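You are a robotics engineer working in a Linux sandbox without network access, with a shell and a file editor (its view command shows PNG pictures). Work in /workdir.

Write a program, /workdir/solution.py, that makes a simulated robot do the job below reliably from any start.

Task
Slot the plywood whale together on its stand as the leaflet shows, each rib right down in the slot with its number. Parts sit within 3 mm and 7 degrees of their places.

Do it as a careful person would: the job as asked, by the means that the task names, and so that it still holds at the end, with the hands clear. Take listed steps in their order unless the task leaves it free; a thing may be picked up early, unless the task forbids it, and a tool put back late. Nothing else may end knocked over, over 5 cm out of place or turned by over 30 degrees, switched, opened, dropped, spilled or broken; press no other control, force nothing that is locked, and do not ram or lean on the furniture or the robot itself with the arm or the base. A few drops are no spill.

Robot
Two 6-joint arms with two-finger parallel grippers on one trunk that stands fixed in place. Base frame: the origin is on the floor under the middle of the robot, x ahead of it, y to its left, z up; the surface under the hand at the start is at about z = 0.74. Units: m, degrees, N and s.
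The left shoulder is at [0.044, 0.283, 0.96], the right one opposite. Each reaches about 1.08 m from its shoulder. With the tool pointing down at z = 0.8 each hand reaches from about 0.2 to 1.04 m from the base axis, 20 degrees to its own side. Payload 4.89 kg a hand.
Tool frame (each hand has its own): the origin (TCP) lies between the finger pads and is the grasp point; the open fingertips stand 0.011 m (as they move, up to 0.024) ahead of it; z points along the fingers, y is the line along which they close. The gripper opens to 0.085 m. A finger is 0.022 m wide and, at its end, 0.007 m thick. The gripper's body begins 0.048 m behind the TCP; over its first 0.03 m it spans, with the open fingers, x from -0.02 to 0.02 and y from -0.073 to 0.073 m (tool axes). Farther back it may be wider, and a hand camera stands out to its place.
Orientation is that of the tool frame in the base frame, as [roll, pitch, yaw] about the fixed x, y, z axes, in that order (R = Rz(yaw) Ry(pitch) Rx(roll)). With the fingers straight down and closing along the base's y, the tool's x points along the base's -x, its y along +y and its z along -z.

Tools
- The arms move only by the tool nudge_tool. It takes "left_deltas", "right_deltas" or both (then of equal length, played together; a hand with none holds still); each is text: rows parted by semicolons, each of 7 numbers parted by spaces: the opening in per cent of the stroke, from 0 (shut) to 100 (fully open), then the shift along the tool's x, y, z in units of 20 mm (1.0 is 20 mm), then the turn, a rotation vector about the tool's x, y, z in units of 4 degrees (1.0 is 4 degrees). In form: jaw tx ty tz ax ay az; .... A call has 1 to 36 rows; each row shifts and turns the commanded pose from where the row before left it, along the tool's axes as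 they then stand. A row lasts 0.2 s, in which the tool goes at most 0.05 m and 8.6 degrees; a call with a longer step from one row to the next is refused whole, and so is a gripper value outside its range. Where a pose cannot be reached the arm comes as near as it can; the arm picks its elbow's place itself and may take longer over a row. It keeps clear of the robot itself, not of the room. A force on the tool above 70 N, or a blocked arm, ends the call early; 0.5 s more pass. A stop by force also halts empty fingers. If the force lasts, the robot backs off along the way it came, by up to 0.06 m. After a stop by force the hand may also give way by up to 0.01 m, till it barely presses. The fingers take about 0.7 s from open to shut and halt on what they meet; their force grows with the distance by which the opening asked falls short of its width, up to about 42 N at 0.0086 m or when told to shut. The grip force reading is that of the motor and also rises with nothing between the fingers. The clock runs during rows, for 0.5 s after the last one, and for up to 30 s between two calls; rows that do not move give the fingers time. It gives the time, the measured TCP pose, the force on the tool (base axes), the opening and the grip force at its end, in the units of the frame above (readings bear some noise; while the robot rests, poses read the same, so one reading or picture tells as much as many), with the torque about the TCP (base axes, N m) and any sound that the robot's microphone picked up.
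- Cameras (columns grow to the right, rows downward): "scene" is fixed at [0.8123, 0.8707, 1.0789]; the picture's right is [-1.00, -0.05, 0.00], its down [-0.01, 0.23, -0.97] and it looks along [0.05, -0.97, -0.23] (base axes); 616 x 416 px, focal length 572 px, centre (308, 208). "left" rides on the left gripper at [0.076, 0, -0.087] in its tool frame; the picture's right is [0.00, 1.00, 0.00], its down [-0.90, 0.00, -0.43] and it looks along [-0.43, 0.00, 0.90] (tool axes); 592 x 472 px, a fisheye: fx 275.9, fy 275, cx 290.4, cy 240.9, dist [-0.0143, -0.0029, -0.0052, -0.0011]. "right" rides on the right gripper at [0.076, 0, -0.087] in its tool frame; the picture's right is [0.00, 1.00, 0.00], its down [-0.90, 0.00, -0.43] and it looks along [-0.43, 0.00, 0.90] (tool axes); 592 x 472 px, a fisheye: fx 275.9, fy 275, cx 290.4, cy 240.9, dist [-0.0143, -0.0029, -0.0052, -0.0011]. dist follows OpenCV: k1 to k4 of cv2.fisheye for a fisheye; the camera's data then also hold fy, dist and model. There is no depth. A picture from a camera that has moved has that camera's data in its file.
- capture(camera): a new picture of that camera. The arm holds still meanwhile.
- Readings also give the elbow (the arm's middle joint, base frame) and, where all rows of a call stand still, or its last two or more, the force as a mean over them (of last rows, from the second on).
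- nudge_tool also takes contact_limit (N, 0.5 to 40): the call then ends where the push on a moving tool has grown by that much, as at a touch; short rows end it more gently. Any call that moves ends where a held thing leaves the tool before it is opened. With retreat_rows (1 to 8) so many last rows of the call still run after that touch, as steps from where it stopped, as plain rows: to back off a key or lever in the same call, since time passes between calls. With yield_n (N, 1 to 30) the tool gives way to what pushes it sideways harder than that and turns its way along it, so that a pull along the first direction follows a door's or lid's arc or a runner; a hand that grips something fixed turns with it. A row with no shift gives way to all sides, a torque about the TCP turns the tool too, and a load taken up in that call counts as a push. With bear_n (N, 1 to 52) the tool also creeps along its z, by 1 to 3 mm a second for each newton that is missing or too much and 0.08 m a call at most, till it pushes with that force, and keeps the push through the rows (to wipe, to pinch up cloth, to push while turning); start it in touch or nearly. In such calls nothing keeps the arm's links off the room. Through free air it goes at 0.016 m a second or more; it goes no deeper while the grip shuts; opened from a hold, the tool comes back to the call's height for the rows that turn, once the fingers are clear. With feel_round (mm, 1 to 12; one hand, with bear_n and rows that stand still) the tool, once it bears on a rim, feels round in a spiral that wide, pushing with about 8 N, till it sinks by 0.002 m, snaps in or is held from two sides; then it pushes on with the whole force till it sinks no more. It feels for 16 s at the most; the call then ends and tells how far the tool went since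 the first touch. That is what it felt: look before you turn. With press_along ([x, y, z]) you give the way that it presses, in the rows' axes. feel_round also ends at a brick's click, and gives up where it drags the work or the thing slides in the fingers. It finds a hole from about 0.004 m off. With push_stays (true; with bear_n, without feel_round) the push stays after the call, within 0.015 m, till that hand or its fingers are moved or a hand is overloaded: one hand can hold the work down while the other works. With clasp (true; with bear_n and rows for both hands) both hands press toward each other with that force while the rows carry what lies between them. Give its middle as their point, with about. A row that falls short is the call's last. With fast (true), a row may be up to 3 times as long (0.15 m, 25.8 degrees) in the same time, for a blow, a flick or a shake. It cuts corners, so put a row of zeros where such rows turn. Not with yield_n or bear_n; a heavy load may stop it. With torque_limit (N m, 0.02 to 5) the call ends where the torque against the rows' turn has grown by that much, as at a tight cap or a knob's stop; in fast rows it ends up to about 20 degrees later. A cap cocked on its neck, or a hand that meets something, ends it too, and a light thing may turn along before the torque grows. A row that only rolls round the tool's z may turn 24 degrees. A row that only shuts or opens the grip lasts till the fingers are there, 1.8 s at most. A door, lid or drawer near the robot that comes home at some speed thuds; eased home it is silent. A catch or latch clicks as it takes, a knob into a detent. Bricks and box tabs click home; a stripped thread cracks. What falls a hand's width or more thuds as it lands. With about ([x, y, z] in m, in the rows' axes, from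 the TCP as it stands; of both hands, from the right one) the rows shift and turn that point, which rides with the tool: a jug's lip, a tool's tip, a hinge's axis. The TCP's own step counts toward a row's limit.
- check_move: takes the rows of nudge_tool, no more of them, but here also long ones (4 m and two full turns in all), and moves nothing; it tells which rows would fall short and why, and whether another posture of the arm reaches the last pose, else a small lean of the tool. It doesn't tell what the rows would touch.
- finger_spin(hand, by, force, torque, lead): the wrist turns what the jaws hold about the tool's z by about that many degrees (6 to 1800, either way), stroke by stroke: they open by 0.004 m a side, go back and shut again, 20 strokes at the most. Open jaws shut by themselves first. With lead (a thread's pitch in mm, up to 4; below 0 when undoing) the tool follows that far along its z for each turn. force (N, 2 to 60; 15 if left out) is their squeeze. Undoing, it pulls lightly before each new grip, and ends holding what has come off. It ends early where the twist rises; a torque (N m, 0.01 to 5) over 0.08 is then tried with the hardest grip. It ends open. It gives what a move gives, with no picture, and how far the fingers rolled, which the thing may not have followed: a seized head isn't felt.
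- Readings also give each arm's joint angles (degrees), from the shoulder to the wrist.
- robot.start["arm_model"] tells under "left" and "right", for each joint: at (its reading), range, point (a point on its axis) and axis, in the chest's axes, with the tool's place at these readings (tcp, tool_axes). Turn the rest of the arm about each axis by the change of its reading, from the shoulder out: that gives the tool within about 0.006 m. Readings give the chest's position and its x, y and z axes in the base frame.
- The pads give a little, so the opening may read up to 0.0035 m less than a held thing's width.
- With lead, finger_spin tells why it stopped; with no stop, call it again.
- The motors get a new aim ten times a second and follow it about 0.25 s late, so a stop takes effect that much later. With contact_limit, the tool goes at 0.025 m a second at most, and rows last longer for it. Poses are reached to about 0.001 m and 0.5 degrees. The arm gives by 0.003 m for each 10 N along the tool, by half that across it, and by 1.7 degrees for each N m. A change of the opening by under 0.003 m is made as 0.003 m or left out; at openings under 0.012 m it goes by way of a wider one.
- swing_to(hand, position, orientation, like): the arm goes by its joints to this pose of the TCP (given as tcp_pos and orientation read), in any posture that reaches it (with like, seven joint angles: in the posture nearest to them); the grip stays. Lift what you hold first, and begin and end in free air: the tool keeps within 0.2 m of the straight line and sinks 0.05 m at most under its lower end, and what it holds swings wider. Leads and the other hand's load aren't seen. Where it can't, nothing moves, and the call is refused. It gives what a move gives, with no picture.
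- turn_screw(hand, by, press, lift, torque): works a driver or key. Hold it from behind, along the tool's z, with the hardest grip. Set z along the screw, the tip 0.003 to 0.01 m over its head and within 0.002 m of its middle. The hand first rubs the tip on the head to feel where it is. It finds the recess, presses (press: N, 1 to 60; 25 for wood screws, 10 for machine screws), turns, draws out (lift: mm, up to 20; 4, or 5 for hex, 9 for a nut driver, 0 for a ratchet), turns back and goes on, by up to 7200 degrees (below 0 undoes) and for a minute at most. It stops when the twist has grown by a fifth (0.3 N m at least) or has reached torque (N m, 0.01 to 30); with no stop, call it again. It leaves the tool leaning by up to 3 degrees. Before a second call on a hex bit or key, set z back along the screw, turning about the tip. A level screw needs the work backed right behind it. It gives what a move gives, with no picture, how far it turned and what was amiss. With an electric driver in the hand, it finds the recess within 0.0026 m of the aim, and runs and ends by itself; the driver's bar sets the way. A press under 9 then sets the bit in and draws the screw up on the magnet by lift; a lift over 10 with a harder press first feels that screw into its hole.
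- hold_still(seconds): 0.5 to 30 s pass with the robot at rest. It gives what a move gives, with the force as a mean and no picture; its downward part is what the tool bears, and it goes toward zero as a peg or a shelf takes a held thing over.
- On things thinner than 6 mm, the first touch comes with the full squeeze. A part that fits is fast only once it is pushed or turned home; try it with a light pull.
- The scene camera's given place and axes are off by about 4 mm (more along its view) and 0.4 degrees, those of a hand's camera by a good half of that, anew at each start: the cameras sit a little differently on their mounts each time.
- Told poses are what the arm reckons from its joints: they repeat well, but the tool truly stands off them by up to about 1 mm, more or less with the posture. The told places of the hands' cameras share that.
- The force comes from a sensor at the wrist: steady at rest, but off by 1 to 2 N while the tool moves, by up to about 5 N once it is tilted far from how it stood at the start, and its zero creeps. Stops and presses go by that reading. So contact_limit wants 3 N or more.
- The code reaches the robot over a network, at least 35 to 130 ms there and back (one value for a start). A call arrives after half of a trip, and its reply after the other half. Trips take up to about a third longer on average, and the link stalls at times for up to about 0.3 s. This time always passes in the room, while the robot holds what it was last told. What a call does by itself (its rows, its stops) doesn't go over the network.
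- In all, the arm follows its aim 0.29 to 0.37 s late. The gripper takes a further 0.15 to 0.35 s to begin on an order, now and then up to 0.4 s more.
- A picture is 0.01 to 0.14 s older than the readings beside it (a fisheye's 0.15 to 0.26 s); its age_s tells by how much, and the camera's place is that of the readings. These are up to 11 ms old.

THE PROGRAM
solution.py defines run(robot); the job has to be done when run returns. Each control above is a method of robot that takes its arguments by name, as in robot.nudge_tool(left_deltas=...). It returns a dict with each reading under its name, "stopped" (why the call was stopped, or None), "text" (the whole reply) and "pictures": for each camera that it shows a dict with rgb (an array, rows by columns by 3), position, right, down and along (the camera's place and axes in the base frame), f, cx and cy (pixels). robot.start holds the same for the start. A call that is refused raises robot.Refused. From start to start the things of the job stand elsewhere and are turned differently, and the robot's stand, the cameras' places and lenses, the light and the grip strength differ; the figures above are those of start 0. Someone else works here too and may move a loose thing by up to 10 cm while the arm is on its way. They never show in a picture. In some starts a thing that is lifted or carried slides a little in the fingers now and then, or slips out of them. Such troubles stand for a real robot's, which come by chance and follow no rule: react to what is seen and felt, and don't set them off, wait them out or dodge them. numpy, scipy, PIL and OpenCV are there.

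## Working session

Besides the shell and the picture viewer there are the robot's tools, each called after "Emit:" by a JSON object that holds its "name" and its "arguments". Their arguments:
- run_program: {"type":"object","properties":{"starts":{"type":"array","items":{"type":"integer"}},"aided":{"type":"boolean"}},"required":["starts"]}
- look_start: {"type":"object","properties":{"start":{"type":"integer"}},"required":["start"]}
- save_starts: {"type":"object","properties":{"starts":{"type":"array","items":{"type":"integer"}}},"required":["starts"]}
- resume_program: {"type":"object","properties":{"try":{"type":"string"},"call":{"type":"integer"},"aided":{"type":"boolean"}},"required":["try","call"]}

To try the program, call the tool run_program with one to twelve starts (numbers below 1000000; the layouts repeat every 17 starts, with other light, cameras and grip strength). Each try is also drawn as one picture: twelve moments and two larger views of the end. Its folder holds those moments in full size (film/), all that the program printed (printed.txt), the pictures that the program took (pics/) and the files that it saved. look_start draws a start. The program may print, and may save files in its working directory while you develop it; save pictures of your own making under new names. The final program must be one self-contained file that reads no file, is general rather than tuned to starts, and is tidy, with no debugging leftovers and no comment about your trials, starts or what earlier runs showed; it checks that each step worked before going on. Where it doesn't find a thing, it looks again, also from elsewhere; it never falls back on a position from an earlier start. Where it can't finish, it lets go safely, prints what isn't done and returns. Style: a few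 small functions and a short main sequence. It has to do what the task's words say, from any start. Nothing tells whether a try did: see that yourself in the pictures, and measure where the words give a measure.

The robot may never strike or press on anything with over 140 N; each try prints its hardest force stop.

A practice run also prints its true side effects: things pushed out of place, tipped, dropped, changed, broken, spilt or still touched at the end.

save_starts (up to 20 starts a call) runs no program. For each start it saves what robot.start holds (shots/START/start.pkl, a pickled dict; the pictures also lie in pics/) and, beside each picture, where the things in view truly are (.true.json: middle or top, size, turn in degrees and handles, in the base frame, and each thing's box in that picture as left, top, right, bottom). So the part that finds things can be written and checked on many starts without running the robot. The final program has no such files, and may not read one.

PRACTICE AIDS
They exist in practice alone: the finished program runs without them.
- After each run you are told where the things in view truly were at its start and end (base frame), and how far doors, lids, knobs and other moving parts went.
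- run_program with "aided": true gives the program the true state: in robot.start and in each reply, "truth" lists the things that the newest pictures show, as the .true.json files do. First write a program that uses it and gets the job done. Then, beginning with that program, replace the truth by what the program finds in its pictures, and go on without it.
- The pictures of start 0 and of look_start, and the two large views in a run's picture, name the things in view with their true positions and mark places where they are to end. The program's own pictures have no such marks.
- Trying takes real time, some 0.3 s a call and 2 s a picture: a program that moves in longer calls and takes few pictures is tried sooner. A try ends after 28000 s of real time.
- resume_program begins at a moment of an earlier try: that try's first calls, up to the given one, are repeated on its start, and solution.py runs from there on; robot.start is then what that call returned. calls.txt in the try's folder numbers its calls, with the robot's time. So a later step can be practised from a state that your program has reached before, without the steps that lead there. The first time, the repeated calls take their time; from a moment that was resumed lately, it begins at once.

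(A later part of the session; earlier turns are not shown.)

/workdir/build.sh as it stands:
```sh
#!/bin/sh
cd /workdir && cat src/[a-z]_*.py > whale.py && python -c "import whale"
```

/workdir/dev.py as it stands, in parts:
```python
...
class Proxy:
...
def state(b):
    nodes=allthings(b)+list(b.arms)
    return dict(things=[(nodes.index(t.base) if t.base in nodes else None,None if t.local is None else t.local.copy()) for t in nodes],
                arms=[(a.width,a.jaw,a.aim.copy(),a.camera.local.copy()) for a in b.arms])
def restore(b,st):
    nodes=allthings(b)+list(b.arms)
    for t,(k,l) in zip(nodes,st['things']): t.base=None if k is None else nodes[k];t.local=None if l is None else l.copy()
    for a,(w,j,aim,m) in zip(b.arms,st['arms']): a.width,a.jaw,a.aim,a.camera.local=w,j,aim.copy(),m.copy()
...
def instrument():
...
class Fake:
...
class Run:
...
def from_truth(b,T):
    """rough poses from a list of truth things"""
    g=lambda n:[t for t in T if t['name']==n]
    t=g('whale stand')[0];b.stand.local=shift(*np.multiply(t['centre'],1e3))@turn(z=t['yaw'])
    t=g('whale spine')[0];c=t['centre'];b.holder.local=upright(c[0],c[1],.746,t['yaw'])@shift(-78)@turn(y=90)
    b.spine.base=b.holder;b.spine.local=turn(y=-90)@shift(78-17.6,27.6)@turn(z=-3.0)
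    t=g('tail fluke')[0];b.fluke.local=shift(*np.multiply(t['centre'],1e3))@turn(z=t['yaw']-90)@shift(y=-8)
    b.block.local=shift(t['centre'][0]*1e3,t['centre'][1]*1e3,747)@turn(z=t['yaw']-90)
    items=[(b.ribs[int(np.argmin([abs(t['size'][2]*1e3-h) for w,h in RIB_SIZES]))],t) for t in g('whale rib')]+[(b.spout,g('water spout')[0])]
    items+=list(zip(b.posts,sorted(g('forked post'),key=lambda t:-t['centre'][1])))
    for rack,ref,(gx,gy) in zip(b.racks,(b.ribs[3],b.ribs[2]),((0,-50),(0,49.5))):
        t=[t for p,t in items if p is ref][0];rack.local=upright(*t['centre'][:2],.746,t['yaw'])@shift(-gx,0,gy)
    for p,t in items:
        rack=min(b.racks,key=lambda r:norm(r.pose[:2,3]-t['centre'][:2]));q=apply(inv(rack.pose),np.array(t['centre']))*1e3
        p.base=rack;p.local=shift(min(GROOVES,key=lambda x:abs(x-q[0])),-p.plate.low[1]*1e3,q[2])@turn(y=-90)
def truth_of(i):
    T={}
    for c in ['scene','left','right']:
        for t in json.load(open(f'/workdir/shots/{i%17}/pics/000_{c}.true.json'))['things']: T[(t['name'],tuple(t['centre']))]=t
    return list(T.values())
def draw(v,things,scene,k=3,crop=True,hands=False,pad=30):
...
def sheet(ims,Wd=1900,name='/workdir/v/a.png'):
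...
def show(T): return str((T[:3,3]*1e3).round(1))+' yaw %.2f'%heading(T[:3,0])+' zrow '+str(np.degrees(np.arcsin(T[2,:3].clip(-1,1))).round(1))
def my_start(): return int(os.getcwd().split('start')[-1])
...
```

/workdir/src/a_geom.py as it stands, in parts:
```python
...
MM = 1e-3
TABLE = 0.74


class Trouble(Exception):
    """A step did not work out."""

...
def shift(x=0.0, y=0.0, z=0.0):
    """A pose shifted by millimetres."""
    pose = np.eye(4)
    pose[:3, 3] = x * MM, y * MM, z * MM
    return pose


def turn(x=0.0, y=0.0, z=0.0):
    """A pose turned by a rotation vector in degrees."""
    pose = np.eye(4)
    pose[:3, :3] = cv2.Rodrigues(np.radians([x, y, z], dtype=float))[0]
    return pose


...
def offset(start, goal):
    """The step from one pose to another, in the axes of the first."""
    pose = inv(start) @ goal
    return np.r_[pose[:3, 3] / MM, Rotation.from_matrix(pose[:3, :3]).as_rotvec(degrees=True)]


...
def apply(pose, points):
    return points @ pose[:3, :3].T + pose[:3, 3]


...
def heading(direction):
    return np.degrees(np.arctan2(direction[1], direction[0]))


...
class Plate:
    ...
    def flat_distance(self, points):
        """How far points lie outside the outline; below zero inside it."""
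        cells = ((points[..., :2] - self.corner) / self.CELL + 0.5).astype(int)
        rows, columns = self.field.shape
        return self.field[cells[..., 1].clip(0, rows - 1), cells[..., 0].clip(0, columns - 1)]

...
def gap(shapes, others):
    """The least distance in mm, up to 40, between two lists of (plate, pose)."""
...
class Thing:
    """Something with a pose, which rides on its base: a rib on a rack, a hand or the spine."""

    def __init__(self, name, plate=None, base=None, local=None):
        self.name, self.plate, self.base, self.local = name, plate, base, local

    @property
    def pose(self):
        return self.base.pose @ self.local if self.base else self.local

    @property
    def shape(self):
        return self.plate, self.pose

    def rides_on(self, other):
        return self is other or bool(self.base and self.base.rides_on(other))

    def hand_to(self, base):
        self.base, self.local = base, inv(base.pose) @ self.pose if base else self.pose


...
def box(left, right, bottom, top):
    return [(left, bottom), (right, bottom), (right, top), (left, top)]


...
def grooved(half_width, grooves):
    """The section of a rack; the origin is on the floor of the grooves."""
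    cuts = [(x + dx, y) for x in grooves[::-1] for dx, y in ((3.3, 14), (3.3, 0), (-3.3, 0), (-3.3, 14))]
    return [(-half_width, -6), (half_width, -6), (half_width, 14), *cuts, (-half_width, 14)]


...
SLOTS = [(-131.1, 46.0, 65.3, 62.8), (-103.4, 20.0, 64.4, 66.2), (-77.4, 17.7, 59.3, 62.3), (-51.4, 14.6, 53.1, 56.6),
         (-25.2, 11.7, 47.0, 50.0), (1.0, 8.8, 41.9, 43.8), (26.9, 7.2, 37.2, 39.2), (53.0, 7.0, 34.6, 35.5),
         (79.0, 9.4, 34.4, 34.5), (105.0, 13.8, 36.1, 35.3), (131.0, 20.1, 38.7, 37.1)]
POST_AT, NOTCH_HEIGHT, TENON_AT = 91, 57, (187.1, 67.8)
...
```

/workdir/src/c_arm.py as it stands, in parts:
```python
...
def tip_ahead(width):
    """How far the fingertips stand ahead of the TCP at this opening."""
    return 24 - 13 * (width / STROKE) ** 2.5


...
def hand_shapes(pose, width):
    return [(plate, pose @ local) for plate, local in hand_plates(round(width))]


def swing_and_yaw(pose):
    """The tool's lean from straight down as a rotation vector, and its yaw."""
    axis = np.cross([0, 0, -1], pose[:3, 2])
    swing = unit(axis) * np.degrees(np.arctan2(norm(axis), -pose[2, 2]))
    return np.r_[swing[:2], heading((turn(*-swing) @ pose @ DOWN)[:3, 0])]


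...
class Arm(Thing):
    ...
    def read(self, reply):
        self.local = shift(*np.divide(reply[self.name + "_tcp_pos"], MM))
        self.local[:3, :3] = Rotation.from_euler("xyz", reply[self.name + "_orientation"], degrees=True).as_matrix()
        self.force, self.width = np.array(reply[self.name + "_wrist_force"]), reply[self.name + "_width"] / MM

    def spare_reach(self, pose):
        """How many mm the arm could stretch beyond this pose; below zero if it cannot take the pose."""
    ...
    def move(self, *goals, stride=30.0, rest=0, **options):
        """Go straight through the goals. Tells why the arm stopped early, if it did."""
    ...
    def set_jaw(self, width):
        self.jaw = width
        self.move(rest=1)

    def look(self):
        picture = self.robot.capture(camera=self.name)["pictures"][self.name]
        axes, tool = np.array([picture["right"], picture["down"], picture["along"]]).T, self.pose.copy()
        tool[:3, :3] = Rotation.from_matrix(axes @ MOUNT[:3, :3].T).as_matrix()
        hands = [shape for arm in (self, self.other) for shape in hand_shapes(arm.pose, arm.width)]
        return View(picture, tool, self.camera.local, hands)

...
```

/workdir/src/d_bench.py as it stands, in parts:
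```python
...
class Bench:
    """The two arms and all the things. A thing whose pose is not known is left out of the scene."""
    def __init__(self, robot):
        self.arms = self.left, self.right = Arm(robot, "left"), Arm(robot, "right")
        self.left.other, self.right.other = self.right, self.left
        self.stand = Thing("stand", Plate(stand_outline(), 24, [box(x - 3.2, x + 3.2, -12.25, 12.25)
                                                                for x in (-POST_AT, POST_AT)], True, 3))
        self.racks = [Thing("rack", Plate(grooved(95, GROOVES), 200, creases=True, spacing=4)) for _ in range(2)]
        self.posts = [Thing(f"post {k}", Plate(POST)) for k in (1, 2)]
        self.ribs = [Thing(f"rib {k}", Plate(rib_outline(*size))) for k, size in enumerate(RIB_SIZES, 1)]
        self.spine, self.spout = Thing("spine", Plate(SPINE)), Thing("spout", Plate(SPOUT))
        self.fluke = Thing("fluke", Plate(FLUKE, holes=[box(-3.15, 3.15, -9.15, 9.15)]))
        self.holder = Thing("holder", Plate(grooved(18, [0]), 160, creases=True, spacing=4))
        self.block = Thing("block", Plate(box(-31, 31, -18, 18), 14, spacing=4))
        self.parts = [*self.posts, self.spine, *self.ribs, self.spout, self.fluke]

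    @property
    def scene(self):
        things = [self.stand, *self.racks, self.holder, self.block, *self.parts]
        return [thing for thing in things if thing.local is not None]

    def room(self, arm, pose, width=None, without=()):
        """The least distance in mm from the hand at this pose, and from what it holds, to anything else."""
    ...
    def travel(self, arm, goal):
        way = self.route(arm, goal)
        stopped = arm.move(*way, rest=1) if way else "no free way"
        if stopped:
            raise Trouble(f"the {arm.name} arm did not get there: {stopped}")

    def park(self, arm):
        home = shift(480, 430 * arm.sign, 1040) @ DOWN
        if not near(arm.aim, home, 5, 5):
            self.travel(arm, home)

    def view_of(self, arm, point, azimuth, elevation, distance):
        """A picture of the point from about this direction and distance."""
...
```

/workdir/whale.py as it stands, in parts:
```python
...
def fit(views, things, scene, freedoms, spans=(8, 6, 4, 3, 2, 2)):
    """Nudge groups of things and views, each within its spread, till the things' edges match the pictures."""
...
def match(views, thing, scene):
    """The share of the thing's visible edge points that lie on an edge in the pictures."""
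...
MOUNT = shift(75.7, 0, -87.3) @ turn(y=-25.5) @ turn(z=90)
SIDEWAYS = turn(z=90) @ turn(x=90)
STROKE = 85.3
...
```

```bash
cd /workdir; python - <<'EOF'
import re
p='src/a_geom.py';s=open(p).read()
s=s.replace('''    """Something with a pose, which rides on its base: a rib on a rack, a hand or the spine."""

    def __init__(self, name, plate=None, base=None, local=None):
        self.name, self.plate, self.base, self.local = name, plate, base, local
''','''    """Something that rides on its base, as a rib does on a rack, a hand or the spine.

    Its play tells how far it may be off its local pose, along and about the axes of the base.
    """

    def __init__(self, name, plate=None, base=None, local=None):
        self.name, self.plate, self.base, self.local = name, plate, base, local
        self.play = ON_TABLE
''')
s=s.replace('''    def hand_to(self, base):
        self.base, self.local = base, inv(base.pose) @ self.pose if base else self.pose
''','''    def hand_to(self, base, play):
        self.base, self.local, self.play = base, inv(base.pose) @ self.pose if base else self.pose, play
''')
s=s.replace('''TABLE = 0.74
''','''TABLE = 0.74
ON_TABLE, IN_GROOVE = (6, 6, 0.1, 0.01, 0.01, 3), (0.2, 0.3, 3, 0.6, 0.3, 1)
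IN_HAND, IN_SEAT = (4, 0.5, 4, 1, 5, 1), (0.6, 0.6, 0.6, 0.6, 0.6, 0.6)
OF_MOUNT, OF_VIEW = (3, 3, 3, 0.4, 0.4, 0.4), (0.4, 0.4, 0.4, 0.08, 0.08, 0.08)
''')
open(p,'w').write(s)
p='src/d_bench.py';s=open(p).read()
s=s.replace("grooved(18, [0])","grooved(19, [0])").replace("box(-31, 31, -18, 18), 14","box(-34, 34, -20, 20), 14")
s=s.replace('''        self.parts = [*self.posts, self.spine, *self.ribs, self.spout, self.fluke]
''','''        self.parts = [*self.posts, self.spine, *self.ribs, self.spout, self.fluke]
        self.seats = {post: Thing("seat", None, self.stand, shift(x, 0, 12) @ SIDEWAYS)
                      for post, x in zip(self.posts, (-POST_AT, POST_AT))}
        self.seats[self.spine] = Thing("seat", None, self.stand, shift(0, 0, 12 + NOTCH_HEIGHT) @ turn(x=90))
        for part, (x, end, _, _) in zip([self.spout, *self.ribs], SLOTS):
            self.seats[part] = Thing("seat", None, self.spine, shift(x, end) @ turn(y=90))
        self.seats[self.fluke] = Thing("seat", None, self.spine, shift(*TENON_AT) @ shift(y=3) @ inv(SIDEWAYS))
''')
s+='''
    def track(self, views, things, spans=(8, 6, 4, 3, 2, 2)):
        """Bring the things, and what they stand on, up to date with new pictures."""
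        loose = [thing for thing in self.scene if any(other.rides_on(thing) for other in things)]
        freedoms = [([thing], thing.play) for thing in loose] + [([view], OF_VIEW) for view in views]
        fit(views, loose, self.scene, freedoms, spans)
'''
open(p,'w').write(s)
p='dev.py';s=open(p).read()
s=s.replace("b.spine.base=b.holder;","b.spine.base=b.holder;b.spine.play=(.3,1,3,1,.3,1);").replace("p.base=rack;","p.base=rack;p.play=IN_GROOVE;")
s=s.replace("None if t.local is None else t.local.copy()) for t in nodes]","None if t.local is None else t.local.copy(),t.play) for t in nodes]").replace("for t,(k,l) in zip(nodes,st['things']): t.base","for t,(k,l,*pl) in zip(nodes,st['things']): t.play=pl[0] if pl else t.play;t.base")
open(p,'w').write(s)
EOF
cat > src/f_job.py <<'EOF'


# ---------------------------------------------------------------- choosing a grip

FLIP = turn(y=180)


def middle(thing):
    return apply(thing.pose, thing.plate.centre)


def face_grips(part):
    """Ways to take a standing part by its faces: (merit, tool pose in the part's frame, width)."""
    plate = part.plate
    pad = np.array(list(itertools.product(range(-10, 11, 2), [0], range(-13, 24, 2)))) * MM
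    rim = np.r_[plate.points[:, :2].T, [np.zeros(len(plate.points))]].T / MM
    wide = plate.radius > 0.1
    for tilt in range(-60, 61, 10) if wide else range(-40, 41, 10):
        slant = turn(z=tilt) @ turn(x=90)
        across, _, deep = (rim @ slant[:3, :3]).T
        for aside in np.arange(across.min() + 6, across.max() - 5, 8 if wide else 2):
            first = deep[abs(across - aside) < 11].min()
            for depth in (14, 18, 22, 28, 34):
                grip = slant @ shift(aside, 0, first + depth - 24)
                spots = apply(grip, pad)
                spots = spots[plate.flat_distance(spots) < 0]
                if len(spots) > 25:
                    lever = abs(spots[:, 0].mean() - np.median(plate.points[:, 0])) / plate.radius
                    yield 2 * np.log(len(spots)) - abs(tilt) / 25 - 3 * lever, grip, 6


def edge_grips():
    """Ways to take the lying fluke between its leading edge and its notch."""
    for tilt in (0, 10, -10, 20, -20, 30, -30):
        sink = 3.0 - 11 * np.sin(np.radians(abs(tilt))) / 2
        yield -abs(tilt) / 5, shift(0, 2.4, -sink + 0.5) @ turn(y=180 + tilt) @ shift(z=-tip_ahead(46.5)), 46.5


def entry_height(bench, part, seat):
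    """How many mm over its seat the part first comes clear of what it is slotted into."""
    under = [thing.shape for thing in (bench.stand, bench.spine, *bench.posts)
             if thing is not part and thing.rides_on(bench.stand)]
    return next(height for height in range(8, 150) if gap([(part.plate, shift(z=height) @ seat)], under) > 1) - 1


def choose_grip(bench, part):
    """The arm, the tool's pose on the part and the part's width there, such that the part can also be seated."""
    pose, seat = part.pose, bench.seats[part].pose
    upright = part is not bench.fluke
    seats = [seat] if part in (bench.spine, bench.fluke) else [seat, seat @ FLIP]
    hover = shift(z=entry_height(bench, part, seat) + 20)
    options = []
    for merit, grip, width in face_grips(part) if upright else edge_grips():
        for arm, grip, end in itertools.product(bench.arms, (grip, grip @ turn(z=180)), seats):
            if abs(swing_and_yaw(end @ grip)[2]) > (125 if part is bench.spine else 60):
                continue
            spare = min(map(arm.spare_reach, (pose @ grip, shift(z=30) @ pose @ grip, end @ grip, hover @ end @ grip)))
            if spare > 8:
                crossing = max(0, -arm.sign * pose[1, 3])
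                options.append((merit + min(spare, 40) / 20 - 15 * crossing, arm, grip, width, end))
    for _, arm, grip, width, end in sorted(options, key=lambda option: -option[0]):
        others = [thing.shape for thing in bench.scene if thing is not part]
        places = ((end @ grip, width + 7, 2.0), (pose @ grip, width + 16, 2.0))
        if all(gap(hand_shapes(at, jaw), others) > (least if upright else 0.2) for at, jaw, least in places):
            return arm, grip, width
    raise Trouble("there is no grip within reach")


# ---------------------------------------------------------------- picking and placing

def pick(bench, part):
    arm = bench.left if part.pose[1, 3] > 0 else bench.right
    bench.park(arm.other)
    facing = heading(part.pose[:3, 2] * np.sign(part.pose[0, 2])) if part is not bench.fluke else 0
    view = bench.view_of(arm, middle(part), facing, 50, 150 + 900 * part.plate.radius)
    company = [other for other in bench.parts if part.base and other.base is part.base] or [part]
    bench.track([view], company)
    arm, grip, width = choose_grip(bench, part)
    bench.park(arm.other)
    arm.jaw = width + 16
    back = next(shift(z=-mm) for mm in range(20, 120, 4)
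                if gap(hand_shapes(grip @ shift(z=-mm), 0), [(part.plate, np.eye(4))]) > 15)
    bench.travel(arm, part.pose @ grip @ back)
    close = arm.look()
    bench.track([view, close], company, (4, 3, 2, 2))
    report("pick", bench, part, [view, close], arm, grip)
    stopped = arm.move(part.pose @ grip @ back, part.pose @ grip, stride=8, contact_limit=8)
    if stopped:
        raise Trouble("the fingers met something")
    arm.set_jaw(0)
    if abs(arm.width - width) > 3.5:
        raise Trouble("the fingers hold nothing")
    part.hand_to(arm, IN_HAND)
    arm.move(shift(z=30) @ arm.aim, stride=8)
    return arm


def seat_pose(bench, part):
    """The part's seat, the way round that the part now is."""
    seat = bench.seats[part].pose
    return seat @ FLIP if seat[:3, 2] @ part.pose[:3, 2] < 0 else seat


def watch(bench, arm, part, point):
    """A picture of the part's face from the other hand."""
    own = -45 * arm.other.sign
    facing = (heading(part.pose[:3, 1 if part is bench.fluke else 2]) - own + 90) % 180 - 90 + own
    azimuth = facing + np.clip(own - facing, -20, 20)
    return bench.view_of(arm.other, point, azimuth, 30, 200 + 600 * part.plate.radius)


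def steer(arm, part, goal, **options):
    """Bring the held part to a pose, taking out what the arm is off its aim."""
    return arm.move(goal @ inv(part.pose) @ arm.aim, **options)


def insert(bench, arm, part, entry):
    seat = seat_pose(bench, part)
    for dx, dy in sorted(itertools.product(np.arange(-1, 1.1, 0.5), repeat=2), key=norm):
        aside = shift(*bench.stand.pose[:3, :2] @ [dx, dy])
        steer(arm, part, shift(z=entry + 2) @ aside @ seat, stride=5, rest=1)
        steer(arm, part, shift(z=entry + 2) @ aside @ seat, stride=5, rest=1)
        note("over", arm, part, seat)
        stopped = arm.move(shift(z=-7) @ arm.aim, stride=1, contact_limit=4)
        note("entered", arm, part, seat, stopped)
        if not stopped:
            break
    else:
        raise Trouble("it does not go in")
    for limit in (6, 12, 25):
        height = (part.pose[2, 3] - seat[2, 3]) / MM
        stopped = arm.move(shift(z=-height - 2) @ arm.aim, stride=2, contact_limit=limit)
        note("down", arm, part, seat, stopped)
        if (part.pose[2, 3] - seat[2, 3]) / MM < 1:
            break


def place(bench, arm, part):
    seat = bench.seats[part]
    ends = [seat.pose] if part in (bench.spine, bench.fluke) else [seat.pose, seat.pose @ FLIP]
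    end = min(ends, key=lambda end: abs(swing_and_yaw(end @ inv(part.local))[2]))
    entry = entry_height(bench, part, seat.pose)
    bench.travel(arm, shift(z=entry + 20) @ end @ inv(part.local))
    under = [other for other in (bench.stand, *bench.posts, bench.spine) if other.rides_on(bench.stand)]
    point = (middle(part) + seat.pose[:3, 3]) / 2
    views = [watch(bench, arm, part, point), arm.look()]
    before = part.local
    bench.track(views, [part, *under])
    report("hover", bench, part, views, arm, before)
    steer(arm, part, shift(z=entry + 5) @ seat_pose(bench, part), stride=8, rest=1)
    views = [arm.other.look(), arm.look()]
    before = part.local
    bench.track(views, [part, *under], (4, 3, 2, 2))
    report("low", bench, part, views, arm, before)
    insert(bench, arm, part, entry)
    width = arm.width
    arm.set_jaw(width + 8)
    part.hand_to(seat.base, IN_SEAT)
    arm.move(arm.aim @ shift(z=-55), stride=10)
    arm.jaw = STROKE
    views = [arm.other.look(), arm.look()]
    bench.track(views, [part, *under], (4, 3, 2, 2))
    report("seated", bench, part, views, arm, seat_pose(bench, part))


def report(*_):
    pass


def note(*_):
    pass
EOF
./build.sh
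cat >> dev.py <<'EOF'
def report(tag,b,part,views,arm,ref):
    idx=[getattr(v,'index',-1) for v in views]
    ms=' '.join('%.2f'%match([v],part,b.scene) for v in views)
    if tag=='pick': x='%s swing %s grip %s spare %.0f'%(arm.name,swing_and_yaw(part.pose@ref).round(0),(ref[:3,3]*1e3).round(0),arm.spare_reach(part.pose@ref))
    elif tag=='seated': x=str(offset(ref,part.pose).round(1))+' stand '+show(b.stand.pose)
    else: x='in hand moved %s'%np.r_[(part.local-ref)[:3,3]*1e3,Rotation.from_matrix((part.local@inv(ref))[:3,:3]).as_rotvec(degrees=True)].round(1)
    print(part.name,tag,'#%d'%arm.robot.n,idx,ms,x)
def note(tag,arm,part,seat,stopped=None):
    print('    ',tag,offset(seat,part.pose).round(1),'F',arm.force,'w %.1f'%arm.width,'STOP' if stopped else '')
W.report=report;W.note=note
def dev_survey(b):
    V=[]
    for arm in b.arms:
        b.park(arm.other);s=arm.sign;c=b.stand.pose[:3,3]
        for a in (([.75,.3*s,.76],0,60,340),([.97,.3*s,.76],0,55,320),([.88,.05*s,.76],-10*s,50,350),(c,-80*s,45,260),(c,0,75,220),(c,30*s,40,260)):
            v=b.view_of(arm,*a);v.side=arm.name;V.append(v)
    things=[t for t in b.scene if t is not b.block]
    fit(V,things,b.scene,[([t],t.play) for t in things]+[([a.camera]+[v for v in V if v.side==a.name],OF_MOUNT) for a in b.arms])
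    b.block.local=b.fluke.pose@shift(0,8,-10)
    print('mounts',[offset(MOUNT,a.camera.local) for a in b.arms])
EOF
cat > t2.py <<'EOF'
from dev import *
import copy
for i in range(17):
    b=Bench(Fake());from_truth(b,truth_of(i));out=[];t=time.time()
    for p in b.parts:
        try:
            arm,g,w=choose_grip(b,p);s=swing_and_yaw(p.pose@g);out.append('%s%d'%(arm.name[0],round(norm(s[:2]))))
            if i==0: print(p.name,arm.name,s,g[:3,3]*1e3,entry_height(b,p,b.seats[p].pose))
        except Trouble: out.append('---')
        p.base,p.local=b.seats[p].base,b.seats[p].local
    print(i,' '.join('%4s'%o for o in out),round(time.time()-t),flush=True)
EOF
timeout 550 python t2.py
```

```text
post 1 left [-0.  0. 78.] [-1. 60. -0.] 15
post 2 right [ -0.   0. 105.] [-1. 60. -0.] 15
spine left [-36.95  -1.94  93.  ] [-145.84   46.16   -0.  ] 37
rib 1 left [  -0.    0. -102.] [-16.   36.8  -0. ] 85
rib 2 right [  9.66   2.59 105.  ] [20.3  38.57 -0.  ] 81
rib 3 right [ -0.   0. 105.] [17.25 38.19 -0.  ] 75
rib 4 left [  -9.78    2.08 -102.  ] [-20.1   32.33  -0.  ] 68
rib 5 right [ 19.32   5.18 105.  ] [23.74 25.56 -0.  ] 62
rib 6 left [  -9.78    2.08 -102.  ] [-21.57  24.55  -0.  ] 56
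rib 7 right [ -0.   0. 105.] [-16.5  24.5  -0. ] 50
rib 8 left [19.56 -4.16 78.  ] [23.7  29.47 -0.  ] 44
rib 9 right [ 19.32   5.18 105.  ] [23.84 25.25 -0.  ] 37
spout left [-0.  0. 78.] [ 0.1 49.  -0. ] 24
fluke right [-0.  0. 77.] [-0.    2.4  18.65] 14
0   l0   r0  l37   l0  r10   r0  l10  r20  l10   r0  l20  r20  ---   l0   r0 30
1   l0   r0  r33   l0   r0   r0  l10   r0  l10   r0  l20  r20  ---   l0   r0 30
2   l0   r0  l47   l0  r10  r10  l10  r20  l10   r0  l20  r20  ---   l0  --- 29
3   l0   r0  r43   l0   r0   r0  l10   r0   l0   r0  l10  r20  ---   l0   r0 31
4  l20   r0  ---  l20  r10  r10  l20   r0  l20   r0  l30  r20  ---  l20  --- 30
5   l0   r0  l27   l0  r20  r20  l10  r10   l0   r0  l10  r20  ---   l0   r0 29
6   l0   r0  l27   l0   r0   r0  l10   r0  l10   r0  l20  r20  ---   l0   r0 30
7   l0   r0  l27   l0   r0   r0  l10   r0   l0   r0  l10  r20  ---   l0   r0 31
8   l0   r0  r53   l0  r30  r30  l10  r10   l0   r0  l10  r20  ---   l0  --- 29
9   l0   r0  l37   l0   r0   r0  l10   r0   l0   r0   l0  r20  ---   l0  --- 30
10   l0   r0  l17   l0   r0   r0  l10   r0  l10   r0  l20  r20  ---   l0   r0 29
11   l0   r0  l17   l0   r0   r0  l10  r10   l0   r0   l0  r20  ---   l0  --- 31
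12  l10   r0  r43  l20  r10  r10  l20  r10  l30   r0  r30  r20  ---  l20  --- 26
13   l0   r0  ---   l0  r10  r10  l10  r20  l10   r0  l30  r20  ---  l10   r0 27
14   l0  r10  l37   l0  r20  r20  l10  r10   l0  r10   l0  r20  ---   l0   r0 27
15   l0   r0  ---   l0  r30  r20  l10  r10   l0   r0  l10  r20  ---   l0   r0 26
16   l0   r0  r43   l0  r30  r20  l10  r20  l10  r10  l10  r20  ---   l0  --- 26
```

```bash
cd /workdir; sed -i 's/np.arange(across.min() + 6, across.max() - 5, 8 if wide else 2)/np.arange(across.min() - 3, across.max() + 3, 8 if wide else 2)/' src/f_job.py; ./build.sh; sed -i 's/range(17)/(0,4,12,15)/; s/if i==0:/if p.name=="rib 10":/' t2.py; python t2.py
cat > solution.py <<'EOF'
import sys;sys.path.insert(0,'/workdir')
from dev import *
def run(robot):
    instrument();r=Proxy(robot);b=Bench(r);from_truth(b,truth_of(my_start()))
    t=time.time()
    dev_survey(b)
    try:
        for part in b.parts:
            arm=pick(b,part);place(b,arm,part)
    except Trouble as e: print('TROUBLE',part.name,e)
    else:
        for a in b.arms: b.park(a)
    print('time',time.time()-t,r.last['clock'],r.n)
EOF
```

```text
0   l0   r0  l37   l0  r10   r0  l10  r20  l10   r0  l20   r0  ---   l0   r0 35
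rib 10 right [ -9.46  -3.26 109.  ] [-20.21  24.69  -0.  ] 29
4  l20   r0  ---  l20  r10  r10  l20   r0  l20   r0  l30   r0  r10  l20  --- 34
12  l10   r0  r43  l20  r10  r10  l20  r10  l30   r0  r30   r0  ---  l20  --- 34
rib 10 left [ -9.95  -1.05 -84.  ] [-20.21  24.69  -0.  ] 29
15   l0   r0  ---   l0  r30  r20   l0  r10   l0   r0   l0   r0  l10   l0   r0 38
```

Emit:
{"name": "run_program", "arguments": {"starts": [0], "aided": true}}

```text
start 0: the program ran to its end; ended at 412 s after 202 calls; force stops 0; side effects: wh rib5 is still touched; picture: runs/009_start0/film.png
truly, at the start (base frame, m): whale stand middle [0.818, -0.063, 0.752], turned -94.0 degrees; forked post middle [0.736, 0.323, 0.788], turned -12.0 degrees; forked post middle [0.675, -0.324, 0.788], turned 15.0 degrees; whale spine middle [0.972, 0.002, 0.798], turned -87.0 degrees; whale rib middle [0.878, 0.269, 0.793], turned -12.0 degrees; whale rib middle [0.843, -0.369, 0.791], turned 15.0 degrees; whale rib middle [0.745, -0.295, 0.788], turned 15.0 degrees; whale rib middle [0.783, 0.187, 0.785], turned -12.0 degrees; whale rib middle [0.815, -0.266, 0.782], turned 15.0 degrees; whale rib middle [0.855, 0.163, 0.778], turned -12.0 degrees; whale rib middle [0.772, -0.396, 0.775], turned 15.0 degrees; whale rib middle [0.806, 0.29, 0.771], turned -12.0 degrees; whale rib middle [0.699, -0.411, 0.768], turned 15.0 degrees; whale rib middle [0.721, 0.252, 0.764], turned -12.0 degrees; water spout middle [0.706, 0.186, 0.779], turned -12.0 degrees; tail fluke middle [0.963, -0.313, 0.757], turned -13.0 degrees
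truly, at the end (base frame, m): whale stand middle [0.818, -0.063, 0.752], turned -94.0 degrees; forked post middle [0.825, 0.028, 0.792], turned -94.0 degrees; forked post middle [0.812, -0.154, 0.792], turned -94.0 degrees; whale spine middle [0.817, -0.079, 0.849], turned -94.0 degrees; whale rib middle [0.826, 0.041, 0.839], turned 86.0 degrees; whale rib middle [0.824, 0.015, 0.838], turned -94.0 degrees; whale rib middle [0.822, -0.011, 0.835], turned -93.0 degrees; whale rib middle [0.82, -0.037, 0.832], turned 86.0 degrees; whale rib middle [0.812, -0.267, 0.812], turned 15.0 degrees; whale rib middle [0.855, 0.163, 0.778], turned -12.0 degrees; whale rib middle [0.771, -0.397, 0.775], turned 16.0 degrees; whale rib middle [0.806, 0.29, 0.771], turned -12.0 degrees; whale rib middle [0.697, -0.412, 0.768], turned 16.0 degrees; whale rib middle [0.721, 0.252, 0.764], turned -12.0 degrees; water spout middle [0.706, 0.186, 0.779], turned -12.0 degrees; tail fluke middle [0.963, -0.313, 0.757], turned -13.0 degrees
1 hover #111 [38, 39] 0.69 0.79 in hand moved [-0.1 -0.2 -0.2 -0.1 -0.2 -0.5]
rib 1 low #114 [40, 41] 0.73 0.71 in hand moved [ 0.9 -0.2  0.1  0.2  0.2  0. ]
     over [ 0.4 90.1  0.9  0.2  0.2  0.1] F [-0.1 -0.2 -0.8] w 6.0 
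     entered [ 0.6 82.9  0.7  0.2  0.2  0.1] F [ 0.  -0.1 -0.1] w 6.0 
     down [ 0.4 10.9  0.1  0.2  0.2  0.1] F [ 0.6  0.4 -0.3] w 6.0 STOP
     down [-0.4 -2.3  0.   0.2  0.2  0.1] F [ 0.3 -0.4 -0.7] w 6.0 
rib 1 seated #123 [42, 43] 0.75 0.95 [ 0.1 -2.3  0.3  0.3  0.1  0. ] stand [818.8 -63.7 751.9] yaw -93.73 zrow [-0.  0. 90.]
rib 2 pick #128 [44, 45] 0.91 0.97 right swing [  9.   2. 105.] grip [21. 38. -0.] spare 120
rib 2 hover #135 [46, 47] 0.74 0.73 in hand moved [ 0.7 -0.1  0.4  0.1  0.9 -0.1]
rib 2 low #138 [48, 49] 0.69 0.75 in hand moved [ 0.8  0.1 -0.6 -0.1 -0.6  0.2]
     over [ 0.8 83.5  0.5 -0.  -0.  -0. ] F [ 1.   0.4 -0.3] w 6.0 
     entered [ 0.2 75.7 -0.1 -0.  -0.  -0. ] F [ 1.1  0.2 -0.2] w 6.0 
     down [ 0.5 -1.   0.3 -0.  -0.  -0.2] F [0.1 1.2 5.2] w 6.0 
rib 2 seated #147 [50, 51] 0.75 0.96 [ 0.4 -0.9 -0.  -0.2  0.  -0.2] stand [818.3 -63.2 751.9] yaw -93.82 zrow [-0.  0. 90.]
rib 3 pick #152 [52, 53] 0.97 0.95 right swing [ -0.  -0. 105.] grip [16. 38. -0.] spare 223
rib 3 hover #159 [54, 55] 0.57 0.71 in hand moved [ 1.   0.6 -0.   0.9 -0.8  0.9]
rib 3 low #162 [56, 57] 0.69 0.84 in hand moved [-0.4  0.4  0.3 -0.1  1.1 -0.4]
     over [ 0.  76.7 -0.3 -0.4  0.4  0.1] F [1.  0.7 0.1] w 6.0 
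     entered [-0.3 70.2 -0.2 -0.3  0.4  0.1] F [1.1 0.5 0.2] w 6.0 
     down [-0.4 -0.8  1.  -0.2  0.3 -0.1] F [ 0.  -0.9  6.5] w 6.0 
rib 3 seated #171 [58, 59] 0.54 0.92 [-0.  -0.6  0.2 -0.4  0.9 -0.1] stand [818.8 -63.3 751.9] yaw -93.88 zrow [-0.  0. 90.]
rib 4 pick #176 [60, 61] 0.91 0.83 left swing [  -9.    2. -102.] grip [-21.  32.  -0.] spare 165
rib 4 hover #183 [62, 63] 0.78 0.79 in hand moved [-0.6 -0.4  1.2  0.2  0.5 -0.6]
rib 4 low #186 [64, 65] 0.80 0.69 in hand moved [ 0.5 -0.1  0.1  0.1 -0.1 -0.1]
     over [ 0.5 70.6  0.5  0.4  0.   0.3] F [ 1.   0.  -0.9] w 6.0 
     entered [ 0.6 64.1  0.4  0.4  0.   0.3] F [ 1.2  0.8 -0.9] w 6.0 
     down [-0.6 -0.6 -0.4  0.2  0.1  0.5] F [2.8 0.  3.2] w 6.0 
rib 4 seated #194 [66, 67] 0.35 0.91 [-0.9 -1.7 -0.3  0.1 -0.2 -0. ] stand [819.2 -63.5 751.9] yaw -93.86 zrow [-0.  0. 90.]
rib 5 pick #199 [68, 69] 0.76 0.81 right swing [ 19.   5. 106.] grip [25. 25. -0.] spare 138
TROUBLE rib 5 the right arm did not get there: no free way
time 356.746666431427 411.9 202
```

```bash
cd /workdir; head -32 runs/009_start0/printed.txt | cut -c1-170
```

```text
mounts [array([ 0.27,  0.41, -2.63, -0.12,  0.08, -0.22]), array([ 1.09,  0.08,  2.5 , -0.22, -0.07, -0.07])]
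post 1 pick #31 [12, 13] 0.86 0.80 left swing [ 0.  0. 78.] grip [ 0. 60. -0.] spare 236
post 1 hover #38 [14, 15] 0.54 0.88 in hand moved [-0.8  0.2 -0.4 -0.  -0.3  0.3]
post 1 low #41 [16, 17] 0.52 0.89 in hand moved [ 0.4  0.   0.9 -0.   0.7  0.2]
     over [ 0.6 16.1  0.  -0.1  0.1 -0.2] F [-0.2  0.  -0.3] w 6.0 
     entered [ 0.2  9.9 -0.4 -0.1  0.1 -0.2] F [-0.2 -0.6  0.2] w 6.0 
     down [ 0.5  0.6 -0.2 -0.1  0.1 -0. ] F [-0.3 -0.3  5. ] w 6.0 
post 1 seated #49 [18, 19] 0.72 0.89 [ 0.2  0.8 -0.  -0.2  0.1 -0.1] stand [819.1 -63.2 752. ] yaw -93.82 zrow [-0.  0. 90.]
post 2 pick #54 [20, 21] 0.90 0.91 right swing [ -0.  -0. 105.] grip [ 0. 60. -0.] spare 300
post 2 hover #61 [22, 23] 0.60 0.98 in hand moved [ 0.5  0.1 -0.4  0.3 -0.1  0.1]
post 2 low #64 [24, 25] 0.78 0.99 in hand moved [-0.   0.1  0.3 -0.1 -0.   0. ]
     over [ 0.2 17.  -0.1 -0.1  0.1 -0. ] F [0.6 0.2 0.2] w 6.0 
     entered [ 0.3  9.9 -0.3 -0.1  0.1 -0. ] F [0.7 0.3 0.5] w 6.0 
     down [-0.1  1.3 -0.  -0.1  0.1 -0.1] F [0.6 0.1 0.8] w 6.0 STOP
     down [-0.1  1.2 -0.1 -0.   0.1 -0.2] F [-0.8 -0.3  6.3] w 6.0 
     down [-0.2  1.2 -0.   0.1  0.1 -0.2] F [-3.1 -1.  14.5] w 6.0 
post 2 seated #74 [26, 27] 0.68 0.86 [ 0.1  1.7  0.1 -0.   0.2 -0.2] stand [818.9 -63.2 752. ] yaw -93.86 zrow [-0.  0. 90.]
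spine pick #79 [28, 29] 0.78 0.90 left swing [-37.  -1.  93.] grip [-147.   46.   -0.] spare 18
spine hover #86 [30, 31] 0.69 0.79 in hand moved [ 0.   0.2 -0.5 -0.3 -0.6 -0.2]
spine low #89 [32, 33] 0.65 0.82 in hand moved [ 0.9  0.5 -0.4 -0.5 -0.2 -0.9]
     over [-0.4 39.9  0.7  0.3 -0.3 -0.1] F [-1.   1.1 -2.2] w 6.0 
     entered [-0.4 32.8  0.6  0.3 -0.3 -0. ] F [-0.8  1.3 -2.1] w 6.0 
     down [-1.1  2.7  1.   0.3 -0.3  0.1] F [-1.4  2.2 -0.4] w 6.0 STOP
     down [-1.2  3.2  1.   0.3 -0.4  0.5] F [-2.7  5.2  7.4] w 6.0 
     down [-1.9  4.3  0.9  0.3 -0.5  1.1] F [-4.1  5.7 15.4] w 6.0 STOP
spine seated #99 [34, 35] 0.35 0.89 [-2.2  3.8  0.8 -0.1 -0.2  1.3] stand [819.1 -63.1 752. ] yaw -93.70 zrow [-0.  0. 90.]
rib 1 pick #104 [36, 37] 0.94 0.97 left swing [  -0.   -0. -102.] grip [-17.  37.  -0.] spare 88
rib 1 hover #111 [38, 39] 0.69 0.79 in hand moved [-0.1 -0.2 -0.2 -0.1 -0.2 -0.5]
rib 1 low #114 [40, 41] 0.73 0.71 in hand moved [ 0.9 -0.2  0.1  0.2  0.2  0. ]
     over [ 0.4 90.1  0.9  0.2  0.2  0.1] F [-0.1 -0.2 -0.8] w 6.0 
     entered [ 0.6 82.9  0.7  0.2  0.2  0.1] F [ 0.  -0.1 -0.1] w 6.0 
     down [ 0.4 10.9  0.1  0.2  0.2  0.1] F [ 0.6  0.4 -0.3] w 6.0 STOP
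```

View /workdir/runs/009_start0/film.png

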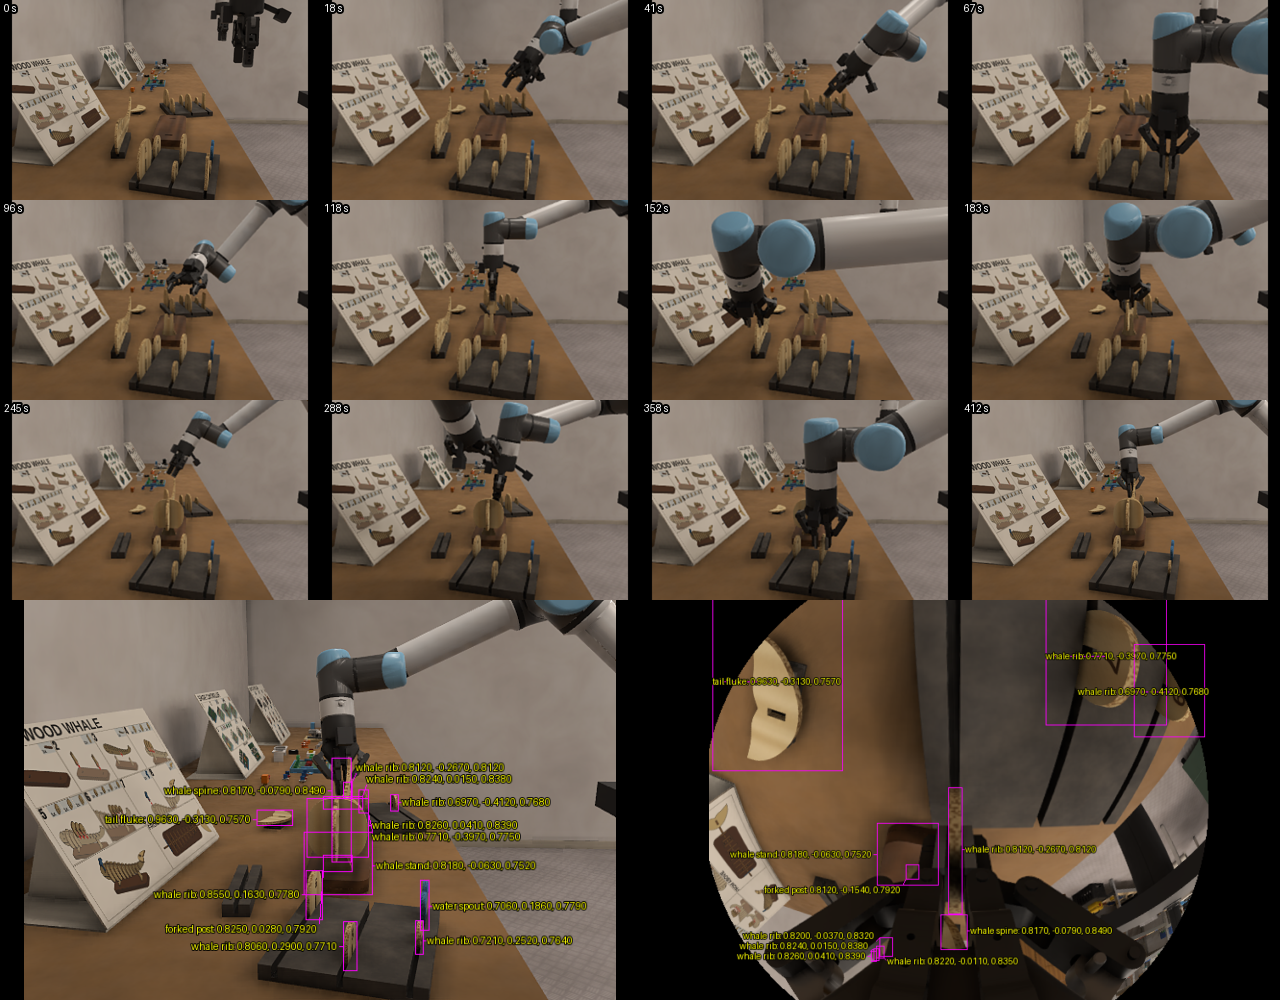

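```bash
cd /workdir; cat > t3.py <<'EOF'
from dev import *
R=Run('009');b=R.b
for i in (27,35,37,43,67):
    print(i,[(t['name'][-5:],t['centre'],t['tilt'],t['foot_top_z'],t['size']) for t in R.log[i]['truth'] if t['name'] in('whale spine','forked post') or (i>40 and abs(t['centre'][2]-.835)<.01)])
def rv(i,nxt):
    v=R.view(i);return v
ims=[]
for i,things in ((16,['posts0']),(18,['posts0']),(32,['spine']),(34,['spine'])):
    V=[R.view(i),R.view(i+1)];t=b.posts[0] if i<20 else b.spine
    b.track(V,[t,b.stand]+([] if i<20 else b.posts),(4,3,2,2))
    ims.append(draw(V[0],[t]+([] if i<20 else b.posts),b.scene,5 if i<20 else 3.5))
    if i==34: ims.append(draw(V[1],[t]+b.posts,b.scene,2))
sheet(ims,1700)
EOF
python t3.py
```

```text
27 [(' post', [0.824, 0.028, 0.792], 0, [0.75, 0.835], [0.006, 0.046, 0.085]), (' post', [0.812, -0.153, 0.792], 0, [0.75, 0.835], [0.006, 0.046, 0.085]), ('spine', [0.972, 0.002, 0.798], 3, [0.733, 0.864], [0.37, 0.006, 0.11])]
35 [(' post', [0.824, 0.028, 0.792], 0, [0.75, 0.835], [0.006, 0.046, 0.085]), (' post', [0.813, -0.154, 0.792], 0, [0.75, 0.835], [0.006, 0.046, 0.085]), ('spine', [0.817, -0.079, 0.849], 0, [0.794, 0.904], [0.37, 0.006, 0.11])]
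37 [(' post', [0.824, 0.028, 0.792], 0, [0.75, 0.835], [0.006, 0.046, 0.085]), (' post', [0.813, -0.154, 0.792], 0, [0.75, 0.835], [0.006, 0.046, 0.085]), ('spine', [0.817, -0.079, 0.849], 0, [0.794, 0.904], [0.37, 0.006, 0.11])]
43 [(' post', [0.824, 0.028, 0.792], 0, [0.75, 0.835], [0.006, 0.046, 0.085]), (' post', [0.813, -0.154, 0.792], 0, [0.75, 0.835], [0.006, 0.046, 0.085]), ('spine', [0.817, -0.079, 0.849], 0, [0.794, 0.904], [0.37, 0.006, 0.11]), ('e rib', [0.826, 0.041, 0.839], 0, [0.793, 0.886], [0.006, 0.096, 0.094])]
67 [(' post', [0.825, 0.028, 0.792], 0, [0.75, 0.835], [0.006, 0.046, 0.085]), (' post', [0.812, -0.154, 0.792], 0, [0.75, 0.835], [0.006, 0.046, 0.085]), ('spine', [0.817, -0.079, 0.849], 0, [0.794, 0.904], [0.37, 0.006, 0.11]), ('e rib', [0.826, 0.041, 0.839], 0, [0.793, 0.886], [0.006, 0.096, 0.094]), ('e rib', [0.824, 0.015, 0.838], 0, [0.793, 0.883], [0.006, 0.089, 0.09]), ('e rib', [0.822, -0.011, 0.835], 0, [0.793, 0.878], [0.006, 0.081, 0.085]), ('e rib', [0.82, -0.037, 0.832], 0, [0.793, 0.871], [0.006, 0.074, 0.078])]
```

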